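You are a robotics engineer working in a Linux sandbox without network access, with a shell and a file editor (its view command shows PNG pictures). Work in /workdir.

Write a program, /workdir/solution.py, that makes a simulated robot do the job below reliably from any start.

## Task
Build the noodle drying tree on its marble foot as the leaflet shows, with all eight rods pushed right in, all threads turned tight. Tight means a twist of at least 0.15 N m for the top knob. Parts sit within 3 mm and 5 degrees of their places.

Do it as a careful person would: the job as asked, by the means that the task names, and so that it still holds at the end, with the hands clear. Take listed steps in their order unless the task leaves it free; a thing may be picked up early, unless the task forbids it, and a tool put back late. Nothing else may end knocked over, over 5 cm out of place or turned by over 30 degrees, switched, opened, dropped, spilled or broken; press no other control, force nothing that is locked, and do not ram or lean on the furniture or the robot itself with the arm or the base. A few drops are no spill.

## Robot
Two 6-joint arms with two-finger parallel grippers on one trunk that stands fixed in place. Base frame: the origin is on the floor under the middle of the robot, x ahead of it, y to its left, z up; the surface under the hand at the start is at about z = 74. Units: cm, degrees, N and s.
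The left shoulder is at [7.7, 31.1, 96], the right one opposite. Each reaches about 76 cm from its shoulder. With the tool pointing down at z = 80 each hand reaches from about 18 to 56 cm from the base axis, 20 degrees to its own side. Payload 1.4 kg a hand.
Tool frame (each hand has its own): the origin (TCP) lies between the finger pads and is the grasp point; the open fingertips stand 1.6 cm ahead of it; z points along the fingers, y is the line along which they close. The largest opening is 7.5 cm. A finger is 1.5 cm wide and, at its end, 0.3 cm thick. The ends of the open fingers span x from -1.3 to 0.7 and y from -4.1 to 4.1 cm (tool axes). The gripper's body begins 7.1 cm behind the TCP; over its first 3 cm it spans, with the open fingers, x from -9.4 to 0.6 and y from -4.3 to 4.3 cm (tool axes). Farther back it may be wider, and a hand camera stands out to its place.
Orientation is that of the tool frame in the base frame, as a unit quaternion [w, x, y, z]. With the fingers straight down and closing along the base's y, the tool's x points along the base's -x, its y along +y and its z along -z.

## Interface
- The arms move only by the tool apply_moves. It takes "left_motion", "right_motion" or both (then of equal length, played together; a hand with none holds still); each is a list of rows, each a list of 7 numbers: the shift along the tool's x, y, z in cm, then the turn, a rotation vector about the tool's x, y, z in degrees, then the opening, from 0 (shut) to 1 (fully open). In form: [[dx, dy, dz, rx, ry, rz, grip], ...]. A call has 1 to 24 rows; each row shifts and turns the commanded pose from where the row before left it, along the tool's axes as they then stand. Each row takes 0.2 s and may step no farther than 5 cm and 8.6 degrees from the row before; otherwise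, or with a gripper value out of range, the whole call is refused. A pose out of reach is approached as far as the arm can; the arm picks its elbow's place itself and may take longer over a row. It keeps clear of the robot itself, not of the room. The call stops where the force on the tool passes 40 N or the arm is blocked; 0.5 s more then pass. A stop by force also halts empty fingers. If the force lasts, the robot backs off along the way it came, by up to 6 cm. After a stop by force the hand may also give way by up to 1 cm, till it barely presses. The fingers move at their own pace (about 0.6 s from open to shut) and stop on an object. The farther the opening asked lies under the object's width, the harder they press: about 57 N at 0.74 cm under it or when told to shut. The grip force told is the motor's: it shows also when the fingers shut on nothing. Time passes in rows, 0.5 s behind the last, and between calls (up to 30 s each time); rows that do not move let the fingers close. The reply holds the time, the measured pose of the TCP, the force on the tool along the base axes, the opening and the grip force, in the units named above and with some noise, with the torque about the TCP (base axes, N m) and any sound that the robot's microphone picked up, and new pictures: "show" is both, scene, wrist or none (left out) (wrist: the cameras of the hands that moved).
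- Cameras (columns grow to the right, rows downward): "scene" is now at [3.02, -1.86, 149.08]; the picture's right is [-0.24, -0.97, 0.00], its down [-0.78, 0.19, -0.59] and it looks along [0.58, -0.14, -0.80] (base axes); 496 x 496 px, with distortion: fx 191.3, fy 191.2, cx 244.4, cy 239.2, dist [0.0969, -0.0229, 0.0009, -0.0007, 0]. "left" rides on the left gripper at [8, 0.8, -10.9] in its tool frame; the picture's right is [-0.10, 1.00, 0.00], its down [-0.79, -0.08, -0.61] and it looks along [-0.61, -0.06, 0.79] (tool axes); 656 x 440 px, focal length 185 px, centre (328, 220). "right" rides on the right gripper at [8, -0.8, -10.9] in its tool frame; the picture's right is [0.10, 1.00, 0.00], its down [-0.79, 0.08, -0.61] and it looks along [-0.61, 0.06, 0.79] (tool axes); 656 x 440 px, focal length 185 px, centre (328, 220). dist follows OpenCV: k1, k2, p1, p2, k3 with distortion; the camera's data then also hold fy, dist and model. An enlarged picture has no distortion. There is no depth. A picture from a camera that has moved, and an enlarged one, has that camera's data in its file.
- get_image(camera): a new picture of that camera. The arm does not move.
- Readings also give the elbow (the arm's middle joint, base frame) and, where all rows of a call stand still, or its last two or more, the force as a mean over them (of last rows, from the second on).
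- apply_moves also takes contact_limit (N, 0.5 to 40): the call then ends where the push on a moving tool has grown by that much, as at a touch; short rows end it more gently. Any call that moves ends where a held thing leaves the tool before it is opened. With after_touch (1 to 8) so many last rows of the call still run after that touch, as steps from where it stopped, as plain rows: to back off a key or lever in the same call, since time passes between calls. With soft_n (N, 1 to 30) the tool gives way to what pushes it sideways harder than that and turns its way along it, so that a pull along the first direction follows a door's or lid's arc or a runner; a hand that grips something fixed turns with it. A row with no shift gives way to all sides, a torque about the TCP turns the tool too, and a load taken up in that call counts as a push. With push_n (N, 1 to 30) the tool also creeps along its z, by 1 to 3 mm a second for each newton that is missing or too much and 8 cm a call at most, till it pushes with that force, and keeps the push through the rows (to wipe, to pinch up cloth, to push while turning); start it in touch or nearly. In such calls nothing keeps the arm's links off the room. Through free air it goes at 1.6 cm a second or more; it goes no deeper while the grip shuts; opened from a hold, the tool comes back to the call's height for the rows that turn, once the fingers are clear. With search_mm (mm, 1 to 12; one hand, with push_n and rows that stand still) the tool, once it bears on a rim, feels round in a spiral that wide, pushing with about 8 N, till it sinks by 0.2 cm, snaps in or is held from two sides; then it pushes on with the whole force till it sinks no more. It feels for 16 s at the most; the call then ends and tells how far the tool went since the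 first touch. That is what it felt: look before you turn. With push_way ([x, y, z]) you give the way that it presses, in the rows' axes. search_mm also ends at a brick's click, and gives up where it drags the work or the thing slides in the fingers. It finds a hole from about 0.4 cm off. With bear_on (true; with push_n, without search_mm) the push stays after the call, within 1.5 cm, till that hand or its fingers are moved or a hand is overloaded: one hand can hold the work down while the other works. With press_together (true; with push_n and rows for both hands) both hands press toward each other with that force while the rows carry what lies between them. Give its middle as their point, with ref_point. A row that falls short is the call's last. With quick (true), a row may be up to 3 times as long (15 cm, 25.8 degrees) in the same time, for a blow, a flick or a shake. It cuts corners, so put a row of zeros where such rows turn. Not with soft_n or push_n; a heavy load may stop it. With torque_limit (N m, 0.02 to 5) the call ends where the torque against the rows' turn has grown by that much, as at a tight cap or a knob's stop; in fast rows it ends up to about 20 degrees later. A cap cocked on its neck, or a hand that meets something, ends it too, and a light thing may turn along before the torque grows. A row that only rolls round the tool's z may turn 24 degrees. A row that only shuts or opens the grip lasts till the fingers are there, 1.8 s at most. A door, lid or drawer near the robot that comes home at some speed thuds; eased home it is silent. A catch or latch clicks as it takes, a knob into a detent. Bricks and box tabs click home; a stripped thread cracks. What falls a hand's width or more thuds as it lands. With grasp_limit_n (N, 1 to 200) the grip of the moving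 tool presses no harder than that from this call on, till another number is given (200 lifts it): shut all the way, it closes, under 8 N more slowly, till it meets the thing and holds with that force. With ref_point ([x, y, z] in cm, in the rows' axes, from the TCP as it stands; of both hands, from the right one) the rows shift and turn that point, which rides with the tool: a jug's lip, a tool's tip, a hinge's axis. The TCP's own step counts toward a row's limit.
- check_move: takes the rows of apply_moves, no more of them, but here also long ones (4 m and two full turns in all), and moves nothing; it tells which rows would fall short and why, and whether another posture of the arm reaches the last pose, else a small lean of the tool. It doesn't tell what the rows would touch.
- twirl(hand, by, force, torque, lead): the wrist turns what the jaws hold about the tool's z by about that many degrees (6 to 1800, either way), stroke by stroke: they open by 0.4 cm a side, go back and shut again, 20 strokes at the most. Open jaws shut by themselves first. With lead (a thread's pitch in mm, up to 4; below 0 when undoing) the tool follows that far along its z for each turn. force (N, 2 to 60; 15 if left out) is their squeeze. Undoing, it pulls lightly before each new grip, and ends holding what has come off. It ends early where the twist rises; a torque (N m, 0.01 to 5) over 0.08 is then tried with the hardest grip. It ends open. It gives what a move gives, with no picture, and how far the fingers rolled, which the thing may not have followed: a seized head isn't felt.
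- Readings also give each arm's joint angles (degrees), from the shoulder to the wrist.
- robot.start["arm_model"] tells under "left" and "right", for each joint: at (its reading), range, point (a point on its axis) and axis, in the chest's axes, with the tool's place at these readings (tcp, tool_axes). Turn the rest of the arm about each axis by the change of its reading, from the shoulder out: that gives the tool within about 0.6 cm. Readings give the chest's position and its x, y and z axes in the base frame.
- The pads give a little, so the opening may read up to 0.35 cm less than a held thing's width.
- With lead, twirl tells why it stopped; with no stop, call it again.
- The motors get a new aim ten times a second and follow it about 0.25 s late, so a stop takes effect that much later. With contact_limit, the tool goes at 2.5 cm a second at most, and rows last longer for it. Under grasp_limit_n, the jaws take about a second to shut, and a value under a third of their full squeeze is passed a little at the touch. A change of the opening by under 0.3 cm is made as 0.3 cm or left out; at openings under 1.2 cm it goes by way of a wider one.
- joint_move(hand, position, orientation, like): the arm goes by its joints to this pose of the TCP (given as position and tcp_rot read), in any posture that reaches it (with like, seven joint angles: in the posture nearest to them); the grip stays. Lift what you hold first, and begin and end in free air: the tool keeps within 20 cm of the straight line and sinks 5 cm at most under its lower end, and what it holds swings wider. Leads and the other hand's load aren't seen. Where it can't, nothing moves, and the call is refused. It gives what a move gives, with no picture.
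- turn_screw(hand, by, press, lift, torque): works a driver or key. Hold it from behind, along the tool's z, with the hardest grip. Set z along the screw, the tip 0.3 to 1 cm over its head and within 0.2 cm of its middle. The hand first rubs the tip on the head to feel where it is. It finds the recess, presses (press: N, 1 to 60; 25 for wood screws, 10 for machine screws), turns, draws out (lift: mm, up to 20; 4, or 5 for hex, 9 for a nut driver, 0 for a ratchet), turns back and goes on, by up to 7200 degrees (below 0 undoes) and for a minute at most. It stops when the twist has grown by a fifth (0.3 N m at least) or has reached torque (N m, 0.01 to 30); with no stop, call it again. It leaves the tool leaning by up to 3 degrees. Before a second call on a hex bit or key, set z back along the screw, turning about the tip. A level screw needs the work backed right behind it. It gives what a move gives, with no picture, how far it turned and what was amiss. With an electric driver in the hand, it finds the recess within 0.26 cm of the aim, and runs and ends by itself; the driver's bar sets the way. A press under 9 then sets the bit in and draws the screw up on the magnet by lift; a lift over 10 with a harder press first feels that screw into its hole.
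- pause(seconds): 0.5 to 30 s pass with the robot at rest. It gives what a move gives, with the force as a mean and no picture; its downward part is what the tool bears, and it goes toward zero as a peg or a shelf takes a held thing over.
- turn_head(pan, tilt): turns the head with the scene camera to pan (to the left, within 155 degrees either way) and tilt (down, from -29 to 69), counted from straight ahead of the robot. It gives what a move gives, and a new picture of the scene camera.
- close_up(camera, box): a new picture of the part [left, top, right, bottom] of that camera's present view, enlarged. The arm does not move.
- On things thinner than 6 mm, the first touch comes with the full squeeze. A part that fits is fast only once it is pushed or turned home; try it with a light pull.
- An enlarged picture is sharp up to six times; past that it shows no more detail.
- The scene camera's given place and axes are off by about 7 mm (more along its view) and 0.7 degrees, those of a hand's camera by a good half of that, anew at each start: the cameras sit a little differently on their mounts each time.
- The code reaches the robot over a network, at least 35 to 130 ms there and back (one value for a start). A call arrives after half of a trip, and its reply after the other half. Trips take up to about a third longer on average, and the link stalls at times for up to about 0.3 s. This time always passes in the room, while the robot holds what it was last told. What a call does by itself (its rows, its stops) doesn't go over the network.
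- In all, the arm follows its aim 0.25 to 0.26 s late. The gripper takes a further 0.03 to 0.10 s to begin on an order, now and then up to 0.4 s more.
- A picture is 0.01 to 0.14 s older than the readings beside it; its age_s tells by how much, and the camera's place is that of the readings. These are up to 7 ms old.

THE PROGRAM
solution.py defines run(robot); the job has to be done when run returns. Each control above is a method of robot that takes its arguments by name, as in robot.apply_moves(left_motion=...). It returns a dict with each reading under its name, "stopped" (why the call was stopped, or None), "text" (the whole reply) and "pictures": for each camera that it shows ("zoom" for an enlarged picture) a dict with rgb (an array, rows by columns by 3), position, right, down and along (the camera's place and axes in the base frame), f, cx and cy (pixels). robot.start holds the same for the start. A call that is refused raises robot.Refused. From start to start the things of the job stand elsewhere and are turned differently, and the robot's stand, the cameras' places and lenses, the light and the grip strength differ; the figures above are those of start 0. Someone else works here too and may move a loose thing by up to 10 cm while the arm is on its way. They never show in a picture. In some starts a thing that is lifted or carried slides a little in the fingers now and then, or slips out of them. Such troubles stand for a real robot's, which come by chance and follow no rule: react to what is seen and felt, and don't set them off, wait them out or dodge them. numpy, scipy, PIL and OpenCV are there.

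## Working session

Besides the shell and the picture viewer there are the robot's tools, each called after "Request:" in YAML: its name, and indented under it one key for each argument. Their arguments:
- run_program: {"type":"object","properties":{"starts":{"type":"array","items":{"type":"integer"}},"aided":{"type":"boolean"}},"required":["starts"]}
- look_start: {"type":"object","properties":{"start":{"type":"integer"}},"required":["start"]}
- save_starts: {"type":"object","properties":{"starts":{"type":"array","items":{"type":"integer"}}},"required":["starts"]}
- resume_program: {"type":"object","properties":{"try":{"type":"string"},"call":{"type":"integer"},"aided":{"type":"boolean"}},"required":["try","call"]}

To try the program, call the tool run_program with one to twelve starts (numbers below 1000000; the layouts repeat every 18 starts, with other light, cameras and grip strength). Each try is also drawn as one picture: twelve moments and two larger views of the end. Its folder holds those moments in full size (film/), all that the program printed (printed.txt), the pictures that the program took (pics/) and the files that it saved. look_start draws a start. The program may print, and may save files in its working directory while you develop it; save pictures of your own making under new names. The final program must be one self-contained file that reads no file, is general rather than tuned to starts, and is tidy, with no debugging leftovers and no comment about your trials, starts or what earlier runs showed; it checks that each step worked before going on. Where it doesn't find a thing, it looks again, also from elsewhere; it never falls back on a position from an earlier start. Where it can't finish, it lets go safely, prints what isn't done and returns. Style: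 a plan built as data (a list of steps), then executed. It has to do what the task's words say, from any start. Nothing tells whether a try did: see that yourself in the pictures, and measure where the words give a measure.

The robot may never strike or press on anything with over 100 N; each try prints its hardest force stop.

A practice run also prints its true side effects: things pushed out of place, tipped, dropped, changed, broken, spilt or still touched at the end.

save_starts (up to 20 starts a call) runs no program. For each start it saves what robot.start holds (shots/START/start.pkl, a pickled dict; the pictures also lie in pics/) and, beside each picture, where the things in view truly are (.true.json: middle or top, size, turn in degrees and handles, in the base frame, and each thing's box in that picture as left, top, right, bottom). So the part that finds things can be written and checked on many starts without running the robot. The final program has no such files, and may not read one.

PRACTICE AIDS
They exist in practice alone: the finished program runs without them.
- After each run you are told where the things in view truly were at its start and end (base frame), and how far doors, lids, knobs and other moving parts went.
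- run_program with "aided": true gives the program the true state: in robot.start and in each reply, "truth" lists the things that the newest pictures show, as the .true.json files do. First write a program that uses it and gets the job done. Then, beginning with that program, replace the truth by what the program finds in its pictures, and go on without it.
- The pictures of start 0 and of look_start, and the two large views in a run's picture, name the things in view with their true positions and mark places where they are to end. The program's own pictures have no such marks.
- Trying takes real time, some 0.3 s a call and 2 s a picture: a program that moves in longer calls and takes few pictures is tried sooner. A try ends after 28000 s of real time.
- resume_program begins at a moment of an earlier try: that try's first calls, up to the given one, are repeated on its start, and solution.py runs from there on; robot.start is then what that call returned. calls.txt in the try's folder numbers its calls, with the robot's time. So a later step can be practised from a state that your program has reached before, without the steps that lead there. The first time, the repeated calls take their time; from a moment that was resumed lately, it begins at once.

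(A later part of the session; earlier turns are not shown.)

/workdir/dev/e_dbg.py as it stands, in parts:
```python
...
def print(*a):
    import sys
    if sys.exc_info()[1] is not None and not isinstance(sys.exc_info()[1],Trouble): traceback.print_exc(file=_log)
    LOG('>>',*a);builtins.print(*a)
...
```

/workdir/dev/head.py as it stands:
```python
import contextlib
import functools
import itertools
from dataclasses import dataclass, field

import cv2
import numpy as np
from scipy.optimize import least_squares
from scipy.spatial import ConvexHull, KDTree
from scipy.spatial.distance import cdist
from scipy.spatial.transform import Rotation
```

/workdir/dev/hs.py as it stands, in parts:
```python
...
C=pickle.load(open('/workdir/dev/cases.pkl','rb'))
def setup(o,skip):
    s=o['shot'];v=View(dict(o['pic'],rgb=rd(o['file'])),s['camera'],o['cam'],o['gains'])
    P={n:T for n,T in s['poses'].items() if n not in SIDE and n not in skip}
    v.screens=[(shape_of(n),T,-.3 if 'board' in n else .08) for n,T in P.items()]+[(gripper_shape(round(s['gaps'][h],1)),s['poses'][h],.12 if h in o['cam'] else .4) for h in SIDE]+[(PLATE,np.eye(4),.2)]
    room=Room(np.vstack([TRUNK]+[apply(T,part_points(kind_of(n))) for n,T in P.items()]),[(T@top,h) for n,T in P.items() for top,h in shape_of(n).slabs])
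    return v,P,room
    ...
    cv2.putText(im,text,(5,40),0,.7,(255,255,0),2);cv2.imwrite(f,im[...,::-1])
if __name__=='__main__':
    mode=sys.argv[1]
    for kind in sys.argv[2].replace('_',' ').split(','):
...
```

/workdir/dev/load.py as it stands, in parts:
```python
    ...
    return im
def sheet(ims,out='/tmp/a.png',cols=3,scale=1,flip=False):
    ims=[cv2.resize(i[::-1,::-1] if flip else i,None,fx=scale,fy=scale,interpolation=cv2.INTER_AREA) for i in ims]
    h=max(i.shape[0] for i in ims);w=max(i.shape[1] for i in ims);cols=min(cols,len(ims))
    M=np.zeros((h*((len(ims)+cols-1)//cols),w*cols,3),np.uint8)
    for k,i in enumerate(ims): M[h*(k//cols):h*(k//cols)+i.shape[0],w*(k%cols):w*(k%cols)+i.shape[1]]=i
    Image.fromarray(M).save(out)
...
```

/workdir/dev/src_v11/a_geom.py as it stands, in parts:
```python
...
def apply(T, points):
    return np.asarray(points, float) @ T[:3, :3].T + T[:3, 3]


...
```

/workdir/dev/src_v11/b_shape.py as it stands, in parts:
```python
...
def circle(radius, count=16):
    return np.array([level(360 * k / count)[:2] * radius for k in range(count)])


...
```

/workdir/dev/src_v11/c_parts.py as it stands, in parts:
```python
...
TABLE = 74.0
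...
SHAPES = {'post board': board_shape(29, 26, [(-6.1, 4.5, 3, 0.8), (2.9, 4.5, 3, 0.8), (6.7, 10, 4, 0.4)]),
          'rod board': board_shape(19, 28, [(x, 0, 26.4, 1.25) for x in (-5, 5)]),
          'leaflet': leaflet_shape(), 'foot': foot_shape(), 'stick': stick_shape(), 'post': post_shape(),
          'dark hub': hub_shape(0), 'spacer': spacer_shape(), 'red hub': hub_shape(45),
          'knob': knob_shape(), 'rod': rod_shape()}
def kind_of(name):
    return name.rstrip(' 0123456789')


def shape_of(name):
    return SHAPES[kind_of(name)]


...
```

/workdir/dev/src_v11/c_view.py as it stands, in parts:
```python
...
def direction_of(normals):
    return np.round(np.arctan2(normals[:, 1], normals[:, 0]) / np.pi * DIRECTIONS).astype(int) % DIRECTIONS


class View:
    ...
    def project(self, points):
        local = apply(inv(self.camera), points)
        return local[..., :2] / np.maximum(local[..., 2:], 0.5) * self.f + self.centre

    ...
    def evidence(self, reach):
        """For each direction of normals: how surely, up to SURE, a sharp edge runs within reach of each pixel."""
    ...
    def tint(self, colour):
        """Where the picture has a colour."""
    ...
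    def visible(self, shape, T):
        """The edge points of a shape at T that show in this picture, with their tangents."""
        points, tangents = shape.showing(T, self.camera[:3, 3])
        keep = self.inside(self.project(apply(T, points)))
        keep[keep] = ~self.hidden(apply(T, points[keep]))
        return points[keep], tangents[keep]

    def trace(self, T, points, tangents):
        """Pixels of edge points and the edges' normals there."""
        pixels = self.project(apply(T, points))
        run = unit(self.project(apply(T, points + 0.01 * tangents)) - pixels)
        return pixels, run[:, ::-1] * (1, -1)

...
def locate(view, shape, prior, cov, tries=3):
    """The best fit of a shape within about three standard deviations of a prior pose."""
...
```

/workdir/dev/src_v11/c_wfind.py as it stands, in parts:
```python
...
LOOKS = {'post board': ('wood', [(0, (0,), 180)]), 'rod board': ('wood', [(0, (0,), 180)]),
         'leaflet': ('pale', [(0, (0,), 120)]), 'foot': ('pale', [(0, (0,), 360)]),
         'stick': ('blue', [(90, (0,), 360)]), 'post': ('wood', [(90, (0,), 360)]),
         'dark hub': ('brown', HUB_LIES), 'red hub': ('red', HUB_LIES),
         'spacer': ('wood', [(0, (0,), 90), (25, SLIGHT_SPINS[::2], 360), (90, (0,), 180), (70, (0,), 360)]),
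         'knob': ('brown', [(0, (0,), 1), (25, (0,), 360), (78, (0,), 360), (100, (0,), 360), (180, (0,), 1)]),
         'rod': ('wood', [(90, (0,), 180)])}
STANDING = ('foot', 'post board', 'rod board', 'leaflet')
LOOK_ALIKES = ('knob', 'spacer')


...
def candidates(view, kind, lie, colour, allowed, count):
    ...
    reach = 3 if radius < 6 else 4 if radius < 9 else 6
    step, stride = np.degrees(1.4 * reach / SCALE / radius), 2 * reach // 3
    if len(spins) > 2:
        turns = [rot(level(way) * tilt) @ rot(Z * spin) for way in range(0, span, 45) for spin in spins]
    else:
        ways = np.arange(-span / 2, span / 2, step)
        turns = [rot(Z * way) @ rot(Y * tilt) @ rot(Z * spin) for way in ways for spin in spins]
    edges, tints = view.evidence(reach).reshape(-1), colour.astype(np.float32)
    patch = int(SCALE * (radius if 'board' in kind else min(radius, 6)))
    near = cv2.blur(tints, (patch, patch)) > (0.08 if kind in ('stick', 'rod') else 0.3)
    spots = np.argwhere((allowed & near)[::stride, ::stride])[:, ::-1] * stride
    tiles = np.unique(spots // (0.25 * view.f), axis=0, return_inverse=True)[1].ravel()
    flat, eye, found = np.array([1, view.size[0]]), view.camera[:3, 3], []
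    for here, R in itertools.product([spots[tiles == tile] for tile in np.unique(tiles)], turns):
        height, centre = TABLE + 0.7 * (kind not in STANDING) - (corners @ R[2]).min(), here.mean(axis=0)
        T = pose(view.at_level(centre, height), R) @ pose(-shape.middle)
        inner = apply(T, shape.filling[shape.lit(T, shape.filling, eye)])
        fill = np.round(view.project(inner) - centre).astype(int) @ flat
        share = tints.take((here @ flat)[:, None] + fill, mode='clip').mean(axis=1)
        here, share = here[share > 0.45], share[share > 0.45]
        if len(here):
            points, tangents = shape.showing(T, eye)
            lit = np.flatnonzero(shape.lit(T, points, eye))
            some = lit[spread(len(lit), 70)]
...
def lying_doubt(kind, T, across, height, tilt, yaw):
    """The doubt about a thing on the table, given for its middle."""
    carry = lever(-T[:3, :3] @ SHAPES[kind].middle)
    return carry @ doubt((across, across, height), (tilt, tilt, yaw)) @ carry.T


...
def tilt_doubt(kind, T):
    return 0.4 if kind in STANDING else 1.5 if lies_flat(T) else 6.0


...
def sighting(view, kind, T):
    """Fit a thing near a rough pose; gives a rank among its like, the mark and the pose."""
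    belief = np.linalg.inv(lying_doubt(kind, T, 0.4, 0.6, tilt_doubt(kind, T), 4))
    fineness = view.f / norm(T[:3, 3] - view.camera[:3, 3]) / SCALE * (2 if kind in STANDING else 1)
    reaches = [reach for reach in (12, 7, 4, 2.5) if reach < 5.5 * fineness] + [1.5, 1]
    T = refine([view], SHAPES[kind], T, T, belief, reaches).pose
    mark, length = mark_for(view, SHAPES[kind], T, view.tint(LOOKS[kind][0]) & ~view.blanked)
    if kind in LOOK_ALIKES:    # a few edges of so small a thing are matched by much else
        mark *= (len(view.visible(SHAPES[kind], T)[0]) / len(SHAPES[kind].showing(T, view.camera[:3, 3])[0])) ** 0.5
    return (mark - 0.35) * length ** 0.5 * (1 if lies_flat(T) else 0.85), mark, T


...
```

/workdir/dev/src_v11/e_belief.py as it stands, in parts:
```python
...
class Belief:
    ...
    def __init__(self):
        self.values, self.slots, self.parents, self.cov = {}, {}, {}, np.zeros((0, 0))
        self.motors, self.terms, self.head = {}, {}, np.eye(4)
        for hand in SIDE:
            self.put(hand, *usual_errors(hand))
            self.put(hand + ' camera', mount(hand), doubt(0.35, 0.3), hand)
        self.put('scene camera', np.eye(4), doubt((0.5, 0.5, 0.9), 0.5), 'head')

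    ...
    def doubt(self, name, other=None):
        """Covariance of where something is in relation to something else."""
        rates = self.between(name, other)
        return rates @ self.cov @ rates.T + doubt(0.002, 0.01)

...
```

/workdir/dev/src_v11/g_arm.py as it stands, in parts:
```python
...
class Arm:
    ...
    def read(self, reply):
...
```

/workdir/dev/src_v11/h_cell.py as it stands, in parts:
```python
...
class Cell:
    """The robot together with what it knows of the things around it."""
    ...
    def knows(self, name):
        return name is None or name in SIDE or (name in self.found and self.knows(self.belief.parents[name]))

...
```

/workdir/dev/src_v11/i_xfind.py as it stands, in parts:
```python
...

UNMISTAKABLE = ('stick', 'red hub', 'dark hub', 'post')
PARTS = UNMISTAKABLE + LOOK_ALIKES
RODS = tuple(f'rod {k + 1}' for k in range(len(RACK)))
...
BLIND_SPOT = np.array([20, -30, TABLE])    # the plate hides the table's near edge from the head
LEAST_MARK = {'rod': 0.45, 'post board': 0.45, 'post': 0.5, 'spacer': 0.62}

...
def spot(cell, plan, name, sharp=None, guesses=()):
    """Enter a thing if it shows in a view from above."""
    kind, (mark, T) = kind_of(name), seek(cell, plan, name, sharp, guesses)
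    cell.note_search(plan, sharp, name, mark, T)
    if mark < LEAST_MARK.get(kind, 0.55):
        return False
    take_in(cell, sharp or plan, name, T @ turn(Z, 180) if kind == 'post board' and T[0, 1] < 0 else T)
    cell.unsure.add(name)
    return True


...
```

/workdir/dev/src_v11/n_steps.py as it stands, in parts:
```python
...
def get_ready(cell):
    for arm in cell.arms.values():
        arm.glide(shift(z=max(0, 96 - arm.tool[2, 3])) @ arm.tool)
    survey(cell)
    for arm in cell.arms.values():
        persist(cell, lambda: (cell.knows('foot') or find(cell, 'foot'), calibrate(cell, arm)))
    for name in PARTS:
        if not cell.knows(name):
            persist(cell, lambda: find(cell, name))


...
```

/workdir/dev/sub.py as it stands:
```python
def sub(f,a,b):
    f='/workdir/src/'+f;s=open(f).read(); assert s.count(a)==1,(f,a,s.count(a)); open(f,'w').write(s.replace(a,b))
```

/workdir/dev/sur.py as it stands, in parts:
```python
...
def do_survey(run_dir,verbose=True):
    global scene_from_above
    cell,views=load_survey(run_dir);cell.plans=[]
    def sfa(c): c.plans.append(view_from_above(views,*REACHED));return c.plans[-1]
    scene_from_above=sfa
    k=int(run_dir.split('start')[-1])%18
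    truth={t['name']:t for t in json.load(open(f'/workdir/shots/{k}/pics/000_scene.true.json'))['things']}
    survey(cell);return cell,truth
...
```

```bash
cd /workdir; python - <<'E'
exec(open('/workdir/dev/sub.py').read())
sub('c_wfind.py','''    if kind in LOOK_ALIKES:    # a few edges of so small a thing are matched by much else
''','''    if mark and kind not in STANDING:    # a piece of a part's outline is matched by much else
''')
sub('c_wfind.py',"LOOK_ALIKES = ('knob', 'spacer')\n","")
sub('i_xfind.py',"UNMISTAKABLE = ('stick', 'red hub', 'dark hub', 'post')\n","UNMISTAKABLE, LOOK_ALIKES = ('stick', 'red hub', 'dark hub', 'post'), ('knob', 'spacer')\n")
sub('i_xfind.py',"LEAST_MARK = {'rod': 0.45, 'post board': 0.45, 'post': 0.5, 'spacer': 0.62}","# The least marks with the scene camera and with a hand's camera, where they are not the usual ones.\nLEAST_MARKS = {'rod': (0.45, 0.62), 'post': (0.5, 0.6), 'spacer': (0.62, 0.68), 'rod board': (0.62, 0.55)}")
sub('i_xfind.py',"mark < LEAST_MARK.get(kind, 0.55)","mark < LEAST_MARKS.get(kind, (0.55, 0.55))[bool(sharp)]")
sub('c_wfind.py','''    for here, R in itertools.product([spots[tiles == tile] for tile in np.unique(tiles)], turns):
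        height, centre = TABLE + 0.7 * (kind not in STANDING) - (corners @ R[2]).min(), here.mean(axis=0)
''','''    # A part may lie on a board; a big thing may seem nearer or farther while the camera's place is unsure.
    lifts = np.array([0, -1, 1]) * (eye[2] - TABLE) / 28 if kind in STANDING else [0.7]
    for here, R, lift in itertools.product([spots[tiles == tile] for tile in np.unique(tiles)], turns, lifts):
        height, centre = TABLE + lift - (corners @ R[2]).min(), here.mean(axis=0)
''')
sub('c_wfind.py',"lying_doubt(kind, T, 0.4, 0.6, tilt_doubt(kind, T), 4))","lying_doubt(kind, T, 0.4, 1.2 if kind in STANDING else 0.6, tilt_doubt(kind, T), 4))")
sub('e_belief.py',"doubt((0.5, 0.5, 0.9), 0.5), 'head')","doubt((0.5, 0.5, 1.1), 0.5), 'head')")
sub('n_steps.py',"    for name in PARTS:\n        if not cell.knows(name):","    for name in BOARDS + PARTS:\n        if not cell.knows(name):")
sub('c_wfind.py',"STANDING = ('foot', 'post board', 'rod board', 'leaflet')","BOARDS = ('post board', 'rod board')\nSTANDING = ('foot', *BOARDS, 'leaflet')")
sub('c_wfind.py',"radius if 'board' in kind else","radius if kind in BOARDS else")
E
cat > /tmp/t77.py <<'E'
exec(open('/workdir/dev/sur.py').read().split("if __name__")[0])
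import time
for d in sys.argv[1:]:
    t=time.process_time()
    Cell.note_search=lambda s,p,sh,n,m,T:print(n,round(m,2),apply(T,shape_of(n).middle).round(1) if T is not None else None,end='; ')
    cell,truth=do_survey(d);print('\n',d,cell.belief.values['scene camera'][:3,3],cell.belief['foot'][:3,3],sum(map(cell.knows,RODS)),time.process_time()-t)
E
OMP_NUM_THREADS=1 python /tmp/t77.py runs/043_start77 runs/043_start72 runs/043_start73 & OMP_NUM_THREADS=1 python dev/hs.py true rod,stick,post,red_hub,knob,spacer; wait
```

```text
true rod 21 median 0.78 0.00#469(0.1,0) 0.00#470(0.2,0) 0.48#466(0.1,1) 0.48#471(0.1,0) 0.49#467(0.2,0) 0.50#472(0.2,0) 0.73#125(0.2,0) 0.77#13(0.1,0) 0.78#552(0.3,1) 0.78#553(0.2,0) | off:
true stick 66 median 0.81 0.69#451(0.5,0) 0.73#101(0.2,0) 0.74#46(0.5,0) 0.76#109(0.4,0) 0.76#296(0.1,0) 0.77#202(0.3,0) 0.78#20(0.3,0) 0.78#254(0.1,0) 0.78#433(0.4,0) 0.78#482(0.1,0) | off:
true post 65 median 0.84 0.77#110(0.0,0) 0.78#1(0.1,0) 0.78#440(0.0,0) 0.79#53(0.0,0) 0.79#203(0.0,0) 0.79#420(0.0,0) 0.79#434(0.1,0) 0.81#90(0.1,0) 0.81#145(0.0,0) 0.81#182(0.1,0) | off:
true red hub 91 median 0.95 0.81#11(0.0,0) 0.82#92(0.1,0) 0.82#136(0.0,0) 0.82#541(0.4,0) 0.89#345(0.1,0) 0.90#4(0.2,0) 0.90#416(0.0,0) 0.91#107(0.1,0) 0.91#165(0.1,0) 0.91#344(0.1,0) | off:
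true knob 71 median 0.81 0.57#417(0.1,0) 0.62#49(0.1,0) 0.62#266(0.1,0) 0.64#235(0.1,0) 0.65#19(0.1,0) 0.65#166(0.1,0) 0.67#379(0.3,0) 0.67#424(0.2,0) 0.67#574(0.2,0) 0.69#568(0.2,0) | off:
true spacer 96 median 0.91 0.50#350(0.0,0) 0.51#365(0.8,0) 0.58#330(0.3,1) 0.60#352(0.4,1) 0.62#322(0.4,0) 0.63#284(0.0,1) 0.68#354(0.2,0) 0.71#290(1.0,0) 0.71#326(0.1,0) 0.80#190(0.1,0) | off:
foot 0.97 [38.9 11.2 78.9]; post board 0.84 [ 33.8 -20.8  74.2]; rod board 0.89 [33.  34.9 74.4]; leaflet 0.92 [ 54.1 -22.   77. ]; stick 0.8 [ 38.3 -18.   76. ]; red hub 0.92 [ 22.2 -15.7  76.3]; dark hub 0.78 [24.7 -4.6 76.2]; post 0.71 [ 43.6 -20.9  76.1]; spacer 0.83 [ 20.8 -30.6  76.8]; knob 0.63 [ 26.8 -32.1  76.3]; 
 runs/043_start77 [0.01 0.21 2.52] [38.59 11.07 77.21] 8 60.761363184
foot 0.98 [50.4 -6.2 74.8]; post board 0.83 [ 43.7 -34.1  74.2]; rod board 0.9 [44.4 20.2 74.3]; leaflet 0.91 [ 65.8 -38.3  77. ]; stick 0.74 [ 48.2 -31.5  76. ]; red hub 0.94 [ 31.7 -38.5  76.2]; dark hub 0.92 [ 36.5 -28.3  76. ]; post 0.7 [ 53.7 -34.1  76. ]; spacer 0.98 [ 34.6 -47.4  76.6]; knob 0.8 [ 48.7 -45.3  76.4]; 
 runs/043_start72 [-0.01 -0.17 -1.27] [49.21 -6.55 77.2 ] 8 43.886379071
foot 0.9 [ 44.8 -11.1  76.3]; post board 0.82 [ 38.6 -39.8  74.5]; rod board 0.94 [39.  13.9 74.4]; leaflet 0.89 [ 61.2 -47.7  73.9]; stick 0.77 [ 43.8 -37.7  76.2]; red hub 0.91 [ 34.1 -51.1  77. ]; dark hub 0.83 [ 28.5 -29.6  76.6]; post 0.69 [ 49.2 -40.2  76.5]; spacer 0.88 [ 36.3 -31.4  77.1]; knob 0.86 [ 41.  -65.3  75.9]; 
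 runs/043_start73 [-0.02  0.09  0.76] [ 45.41 -11.47  77.24] 8 72.66867561400001
```

```bash
cd /workdir; cat > /tmp/kn.py <<'E'
exec(open('/workdir/dev/hs.py').read().split("if __name__=='__main__':\n    mode")[0])
out=[]
for i in map(int,sys.argv[1:]):
    o=C[i];kind=kind_of(o['name']);v,P,room=setup(o,[o['name']]);_,m,T=sighting(v,kind,locate(v,SHAPES[kind],o['T'],lying_doubt(kind,o['T'],.5,.2,1,3)).pose)
    p,t=v.visible(SHAPES[kind],T);px,n=v.trace(T,p,t);e=v.evidence(0)[(direction_of(n),*np.round(px).astype(int).T[::-1])]/255
    inner=np.round(v.project(apply(T,SHAPES[kind].filling))).astype(int);col=v.tint(LOOKS[kind][0])[inner[:,1],inner[:,0]].mean()
    c=px.mean(0).astype(int)-90;im=cv2.resize(np.uint8(255*(v.rgb[c[1]:c[1]+180,c[0]:c[0]+180]/255)**.55),None,fx=2.2,fy=2.2,interpolation=cv2.INTER_CUBIC)
    for u,k in zip((px-c+.5)*2.2-.5,e): cv2.circle(im,tuple(u.round().astype(int).tolist()),1,(int(255*(1-k)),int(255*k),0),-1)
    cv2.putText(im,f'{i} m{m:.2f} col{col:.2f}',(5,20),0,.6,(255,255,255),2);out.append(im)
cv2.imwrite('/tmp/a.png',np.vstack([np.hstack(out[:4]),np.hstack(out[4:])])[...,::-1])
E
OMP_NUM_THREADS=1 python /tmp/kn.py 417 49 266 235 379 424 574 568
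```

```text
(no output)
```

View /tmp/a.png

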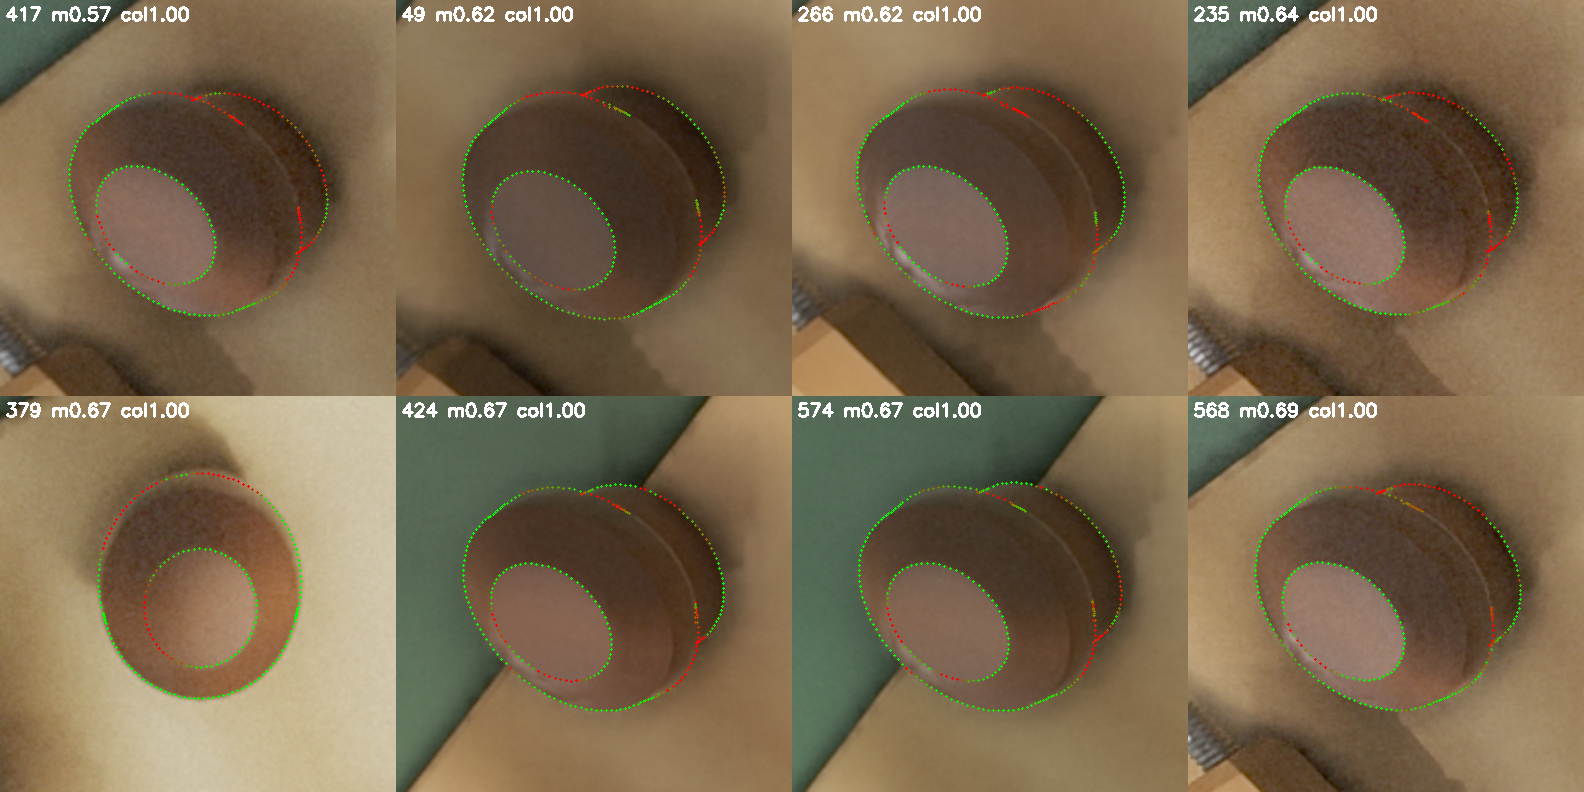

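```bash
cd /workdir; python - <<'E'
exec(open('/workdir/dev/sub.py').read())
sub('i_xfind.py',"'spacer': (0.62, 0.68), 'rod board': (0.62, 0.55)}","'spacer': (0.62, 0.68), 'knob': (0.5, 0.5),\n               'rod board': (0.62, 0.55)}")
E
cat src/l_fit.py; grep -B12 -A6 "held so that" runs/042_start61/dbg.txt | cut -c1-150; grep -B7 -A6 "spacer is not where" runs/043_start70/dbg.txt | cut -c1-150
```

```text
# ---------------------------------------------------------------- fitting a held part

class Fitting:
    """The filling of one seat. Heights count back along the seat's z axis."""

    def __init__(self, cell, step, place):
        self.cell, self.belief, self.step, self.place = cell, cell.belief, step, place
        self.arm = self.name = None

    @property
    def helper(self):
        return self.cell.other(self.arm)

    @property
    def seat(self):
        return self.belief[self.step.base] @ self.place

    @property
    def tip(self):
        return self.arm.grip[:3, 3]

    def at(self, height, wiggle=np.eye(4)):
        return self.seat @ shift(z=height) @ wiggle @ inv(self.arm.grip)

    def height(self):
        return float((inv(self.seat) @ self.belief[self.name])[2, 3])

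    def mouth(self, *heights):
        return apply(self.seat, [(0, 0, self.step.stroke + height) for height in heights])

    def look(self, camera, close=False, least=0.4):
        """Look at the seat's mouth and the part, or only its tip; tell which of the two were there."""
        points = self.mouth(-0.7, 1.5)
        if not close:
            points = np.vstack([points, apply(self.belief[self.name], shape_of(self.name).corners())])
        names = self.step.base, self.name
        return set(self.cell.look(camera, *names, points=points, margin=self.step.margin, least=least))

    def allow_play(self):
        """The post has play in the foot, and so has what is on it."""
        if self.step.base != 'foot':
            self.belief.loosen('post', doubt(0.02, (0.25, 0.25, 0.7)))

    def allow_slide(self, cm, degrees):
        self.belief.loosen(self.name, doubt((cm, 0.01, cm), (0.1, degrees, 0.1), self.arm.tool))

    def choose_twin(self):
        return Reach(self.cell, self.arm, self.name).fitting(self.seat, self.step.stroke, inv(self.arm.grip))[1]

    def fetch(self):
        """Have the part in a hand, held so that it can go in."""
        cell, step = self.cell, self.step
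        if not any(arm.held and kind_of(arm.held) == step.part for arm in cell.arms.values()):
            take(cell, way_to_take(cell, step.part, lambda: self.seat, step.stroke))
        self.arm = next(arm for arm in cell.arms.values() if arm.held)
        self.name = self.arm.held
        rest(self.helper)
        twin = self.choose_twin()
        if twin is None:
            put_away(cell, self.arm)
            raise Trouble(f'the {self.name} was held so that it could not be fitted')
        self.place = self.place @ twin

    def bring_helper(self):
        axis, mouth = self.seat[:3, 2], self.mouth(0, 0.7, 1.4, 2.5)
        sight = np.cross(np.cross(axis, mouth[0] - self.belief[self.arm.camera][:3, 3]), axis)
        watch(self.cell, self.helper, mouth, across(axis, sight), skip=[self.name, self.step.base])

    def make_out(self, camera):
        """Look at the mouth and the part; where the part does not show, it may have slid in the fingers."""
        seen = self.look(camera, least=0.45)
        if self.name not in seen and self.cell.in_sight(camera, self.name):
            self.allow_slide(0.8, 9)
            seen |= self.look(camera, least=0.45)
        return seen

    def line_up(self):
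        """Bring the part just before the mouth, seen from both hands; tell whether it shows there."""
        arm, stroke = self.arm, self.step.stroke
        self.allow_play()
        self.allow_slide(0.25, 2.5)
        seen = self.make_out(arm.camera)
        if seen == {self.name, self.step.base}:
            arm.glide(self.at(stroke + 1.0))
        self.bring_helper()
        seen |= self.make_out(self.helper.camera)
        if self.step.base not in seen:
            raise Lost('foot', f'the {self.step.base} is not where it was')
        if self.name not in seen:
            put_away(self.cell, arm)
            raise Trouble(f'the {self.name} shifted in the fingers')
        arm.settle(self.at(stroke + 0.5), self.tip, within=0.15)
        return any([self.name in self.look(camera, close=True) for camera in (arm.camera, self.helper.camera)])

    def push(self, poses, force):
        self.arm.move(*poses, load=-force * self.seat[:3, 2], point=self.tip)

    def circle(self, height, radius, twist, turns=2):
        angles = np.arange(6 * turns + 1) * 60
        sizes = np.r_[np.linspace(0.6, 1, len(angles) - 1), 0]
        return [self.at(height, pose(level(a) * radius * s, rot(Z * twist * s * np.sin(np.radians(a / 2)))))
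                for a, s in zip(angles, sizes)]

    def enter(self):
        """Lead the part in by its chamfer; tell whether it went in."""
        stroke, goal = self.step.stroke, self.step.stroke - self.step.lead
        self.arm.settle(self.at(stroke + 0.3), self.tip, within=0.1)
        self.push([self.at(h) for h in np.arange(stroke, goal - 0.5, -0.2)], 0.5)
        for share, radius in ((0.3, 0.2), (0.6, 0.35)):
            if self.height() > goal:
                self.push(self.circle(self.height() - 0.4, radius, 2), share * self.step.force)
        return self.height() < goal

    def slide_home(self):
        """Push on, harder where it sticks, till the part stands under the full force."""
        force = 1.0
        for _ in range(30):
            before = self.height()
            stride = float(np.clip(before - 0.2, 0.4, 1.8))
            poses = [self.at(before - d) for d in np.linspace(0, stride, 5)[1:]]
            if force > 3 and before > 0.3:
                poses += self.circle(before - stride, 0.15, 1.5, turns=1)
            self.push(poses, force)
            if before - self.height() > 0.4 * stride + 0.1 and self.height() > -1:
                force = max(1.0, force - 2)
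            elif force < self.step.force:
                force = min(self.step.force, force + 3)
            else:
                break
        deepest = self.height()
        self.arm.move(self.at(max(deepest, -self.step.give)))
        return deepest < min(0.45, self.step.stroke - self.step.lead)

    def back_out(self):
        self.arm.glide(self.at(self.step.stroke + 2.0), step=0.8)

    def withdraw(self):
        self.arm.set_gap(gap_for(self.name))
        self.arm.glide(drawn_back(self.arm.tool, self.seat))

    def let_go(self):
        self.arm.release(self.step.base)
        self.withdraw()

    def insert(self):
        """Bring the part to its seat and into it."""
        self.arm.travel(self.at(self.step.stroke + 2.5))
        for _ in range(4):
            if self.line_up() and self.enter() and self.slide_home():
                return self.let_go()
            self.back_out()
        put_away(self.cell, self.arm)
        raise Trouble(f'the {self.name} would not go in')

    def suppose(self, height):
        """Take the part to be in its seat, at about this height."""
        cov = doubt((0.06, 0.06, 0.35), (1, 1, 1.5), self.place)
        self.belief.put(self.name, self.place @ shift(z=height), cov, self.step.base)

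    def check(self, *expected):
        """Look for the part where it was let go, at one height after another; gives its height over the seat."""
        belief, cameras = self.belief, (self.arm.camera, self.helper.camera)
        self.allow_play()
        for second_view, height in itertools.product((False, True), expected):
            self.suppose(height)
            if second_view:
                corners = apply(belief[self.name], shape_of(self.name).corners())
                watch(self.cell, self.helper, corners, along(corners[0] - arm_base(self.helper.hand)), [self.name])
            if any([self.name in self.look(camera, least=0.65) for camera in cameras]):
                return self.height()
        raise Lost(self.name, f'the {self.name} did not stay in its place')

    def way_to_push(self):
        """The arm, grasp and twin with which the part is best taken hold of where it sits; or None."""
        stroke = self.height() - 2.5
        errand = Errand(self.cell, self.name, self.seat, stroke)
        ways = [(*grasps[0], arm) for arm, grasps in errand.grasps.items() if grasps]
        if not ways:
            return None
        _, grasp, arm = min(ways, key=lambda way: way[0])
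        return arm, grasp, Reach(self.cell, arm, self.name).fitting(self.seat, stroke, grasp)[1]

    def push_again(self):
        name, way = self.name, self.way_to_push()
        if way is None:
            raise Missing(f'the {name} is not right home, and cannot be reached')
        arm, grasp, twin = way
        rename_axes(self.belief, name, self.belief[name] @ twin)
        self.arm, self.place, arm.opening = arm, self.place @ twin, gap_for(name) / OPEN
        rest(self.helper)
        arm.travel(drawn_back(self.belief[name] @ grasp, self.seat))
        self.look(arm.camera)
        arm.settle(drawn_back(self.belief[name] @ grasp, self.seat), within=0.15)
        arm.glide(self.belief[name] @ grasp)
        grip_part(arm, name)
        self.slide_home()
        self.let_go()
        self.view_with(self.helper)

    def view_with(self, arm):
        """Bring a free hand to where it sees the fitted part square from the side."""
        axis, length = self.seat[:3, 2], shape_of(self.name).corners()[:, 2].max()
        points = np.vstack([self.mouth(0), apply(self.seat, np.outer((0.5, 1, 1), length * Z))])
        watch(self.cell, arm, points, lambda sight: 3 * (sight @ axis) ** 2, [self.name, self.step.base], stay=0.6)

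    def leeway(self, pushes):
        """The more pushes a part has stood, the more of a gap is put down to the cameras."""
        return self.step.leeway + 0.06 * pushes

    def finish(self):
        """Make sure that the part is right home."""
        pushes = 0
        while self.check(0, self.height()) > self.leeway(pushes):
            if pushes == 3:
                raise Missing(f'the {self.name} does not go right home')
            self.push_again()
            pushes += 1

    def run(self):
        """Go on from wherever the last attempt got to."""
        find(self.cell, 'foot')
        if self.belief.parents.get(self.name) != self.step.base:
            self.fetch()
            try:
                self.insert()
            except Slipped:
                if norm((inv(self.seat) @ self.belief[self.name])[:2, 3]) > 0.6 or self.height() > self.step.stroke + 1:
                    raise
                print(f'The {self.name} slipped at the mouth of its seat.')
                self.belief.attach(self.name, self.step.base)
                self.withdraw()
        self.finish()


class Rechecking(Fitting):
    """A second look at a seat that has been filled."""

    def __init__(self, cell, step, place):
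        super().__init__(cell, step, place)
        fitted = [name for name in cell.things if kind_of(name) == step.part and cell.belief.parents[name] == step.base]
        self.name = min(fitted, key=lambda name: norm(cell.belief[name][:3, 3] - self.seat[:3, 3]))
        self.arm, self.seen = cell.arms['left'], False
        self.suppose(0)

    def measure_with(self, arm):
        self.view_with(arm)
        self.cell.look(arm.camera, 'foot', 'post')
        self.seen |= self.name in self.look(arm.camera, least=0.55)

    def amiss(self, pushes):
        return not self.seen or self.height() > self.leeway(pushes)

    def run(self):
        if self.seen and self.belief.parents[self.name] == self.step.base:
            self.push_again()
        super().run()
  fit110 c146 right foot sup 0.95 n 95 d [-0.15  0.06 -0.02  0.17  0.2  -0.06]
  fit111 c146 right post sup 0.90 n 352 d [ 0.05 -0.01 -0.09 -0.63  1.59  0.4 ]
  fit112 c147 left  foot sup 0.92 n 207 d [-0.05  0.06  0.02 -0.19  0.03  0.08]
  fit113 c147 left  post sup 0.87 n 268 d [-0.   -0.03  0.02  0.68 -1.26  0.55]
c147 t289 cpu114 CHECK post right p [34.57 -9.89 92.2 ] F [1.7 1.3 0.3] gap 4.04 [ 0.01 -0.01 -0.07  0.16  0.11  1.16] doubt [0.03 0.04 0.04]
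>> Done: stand the post in the foot.
== checkpoint dark hub [0] call 147
TAKE c147 cpu114 dark hub right cost 3.21 [-0.57  0.    2.52] skew 0 lean 35
  fit114 c150 right dark hub sup 0.89 n 304 d [ 0.1  -0.06  0.08 -0.1  -0.26 -0.08]
  fit115 c152 right dark hub sup 0.88 n 334 d [-0.01  0.01  0.02  0.01  0.02  0.05]
c159 t311 cpu117 taken right p [ 31.62 -27.    82.37] F [-0.5  0.3 -0.6] gap 5.94 [ 0.04  0.   -0.08 -0.    0.12 -0.  ]
SET DOWN dark hub [54. -8. 74.] [0. 0. 1.] 0
>> Trouble: the dark hub was held so that it could not be fitted.
  fit116 c166 right foot sup 0.89 n 55 d [-0.02  0.12  0.1   0.19  0.09  0.07]
 search117 c166 right dark hub mark 0.96 [54.22 -8.07 75.37] tilt 0
  fit118 c166 right dark hub sup 0.94 n 337 d [-0. -0.  0.  0.  0. -0.]
TAKE c166 cpu121 dark hub right cost 1.61 [-0.71  0.    2.41] skew 0 lean 45
  fit119 c168 right dark hub sup 0.94 n 304 d [ 0.03 -0.08  0.04 -0.17  0.01 -0.11]
  fit120 c170 right dark hub sup 0.88 n 318 d [-0.08  0.07 -0.01  0.03  0.    0.07]
  fit118 c171 right dark hub sup 0.81 n 291 d [ 0.09  0.13 -0.07  0.13 -0.25  0.26]
c171 t304 cpu126 CHECK dark hub left p [37.74 -5.47 95.55] F [ 2.  -2.1  0.9] gap 7.51 [-0.04  0.01 -0.08 -0.02 -0.02 -0.06] doubt [0.02 0.04 0.03]
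>> Done: slide the dark hub onto the post.
== checkpoint spacer [0] call 171
TAKE c171 cpu126 spacer right cost 1.53 [-0.91  0.    2.42] skew 0 lean 65
  fit119 c175 right spacer sup 0.40 n 97 d [-0.21  0.06  0.14  0.07  0.1  -0.3 ]
  fit120 c176 right spacer sup 0.12 n 146 d [ 4.14  0.06  0.07  0.02 -0.01  5.98]
>> Trouble: the spacer is not where it was.
 search121 c193 scene spacer mark 0.00 [ 16.53 -48.17  75.42] tilt 0
== checkpoint spacer [0] call 193
 search122 c209 scene spacer mark 0.00 [ 16.53 -48.17  75.42] tilt 0
  fit123 c211 right foot sup 0.67 n 121 d [-0.03  0.12  0.03  0.31 -0.06  0.16]
  fit124 c211 right post board sup 0.93 n 67 d [ 0.1   0.02 -0.02 -0.04 -0.05  0.03]
 search125 c211 right spacer mark 0.90 [ 18.26 -17.67  75.76] tilt 90
```

```bash
cd /workdir && ls && ls src dev && wc -l src/*.py solution.py && cat dev/mk.sh
```

```text
__pycache__
dev
layouts.py
pics
runs
shots
solution.py
src
start0
dev:
base0.py
batch.py
cases.pkl
cases.py
chk.py
cl.py
cmp.py
e1.py
e10.py
e11.py
e12.py
e2.py
e3.py
e4.py
e5.py
e6.py
e7.py
e8.py
e9.py
e_b.py
e_common.py
e_dbg.py
e_x.py
ekf.py
head.py
hs.py
judge.py
kin0.py
lg.sh
load.py
mc.py
mem.py
mk.sh
mock.py
mock2.py
mock3.py
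mont.py
one.py
pushes.py
replay.py
resc.py
rp.py
rp2.py
rr.py
searches.pkl
src_v1
src_v10
src_v11
src_v2
src_v3
src_v4
src_v5
src_v6
src_v7
src_v8
src_v9
src_v9pre
sub.py
sur.py
sur2.py
sv.py
t1.py
t10.py
t11.py
t12.py
t13.py
t14.py
t15.py
t16.py
t17.py
t18.py
t19.py
t2.py
t20.py
t21.py
t22.py
t23.py
t24.py
t25.py
t26.py
t27.py
t28.py
t29.py
t3.py
t30.py
t31.py
t32.py
t33.py
t34.py
t35.py
t36.py
t37.py
t38.py
t39.py
t4.py
t40.py
t41.py
t42.py
t43.py
t44.py
t45.py
t46.py
t47.py
t48.py
t49.py
t5.py
t50.py
t51.py
t52.py
t6.py
t7.py
t8.py
t9.py
txt.py
which.txt
why.py

src:
a_geom.py
b_shape.py
c_parts.py
c_view.py
c_wfind.py
d_kin.py
e_belief.py
f_plan.py
g_arm.py
h_cell.py
i_watch.py
i_xfind.py
j_hold.py
k_skills.py
l_fit.py
m_screw.py
n_steps.py
    96 src/a_geom.py
   191 src/b_shape.py
   122 src/c_parts.py
   231 src/c_view.py
   169 src/c_wfind.py
    76 src/d_kin.py
   163 src/e_belief.py
   179 src/f_plan.py
   184 src/g_arm.py
   175 src/h_cell.py
    51 src/i_watch.py
   163 src/i_xfind.py
   188 src/j_hold.py
   142 src/k_skills.py
   256 src/l_fit.py
   135 src/m_screw.py
   140 src/n_steps.py
  2807 solution.py
  5468 total
#!/bin/bash
# usage: mk.sh main.py  -> solution.py = head + src + main
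cd /workdir
( cat dev/head.py; for f in src/*.py; do echo; echo; cat $f; done; echo; cat "$@" ) > solution.py
python3 -m py_compile solution.py
```

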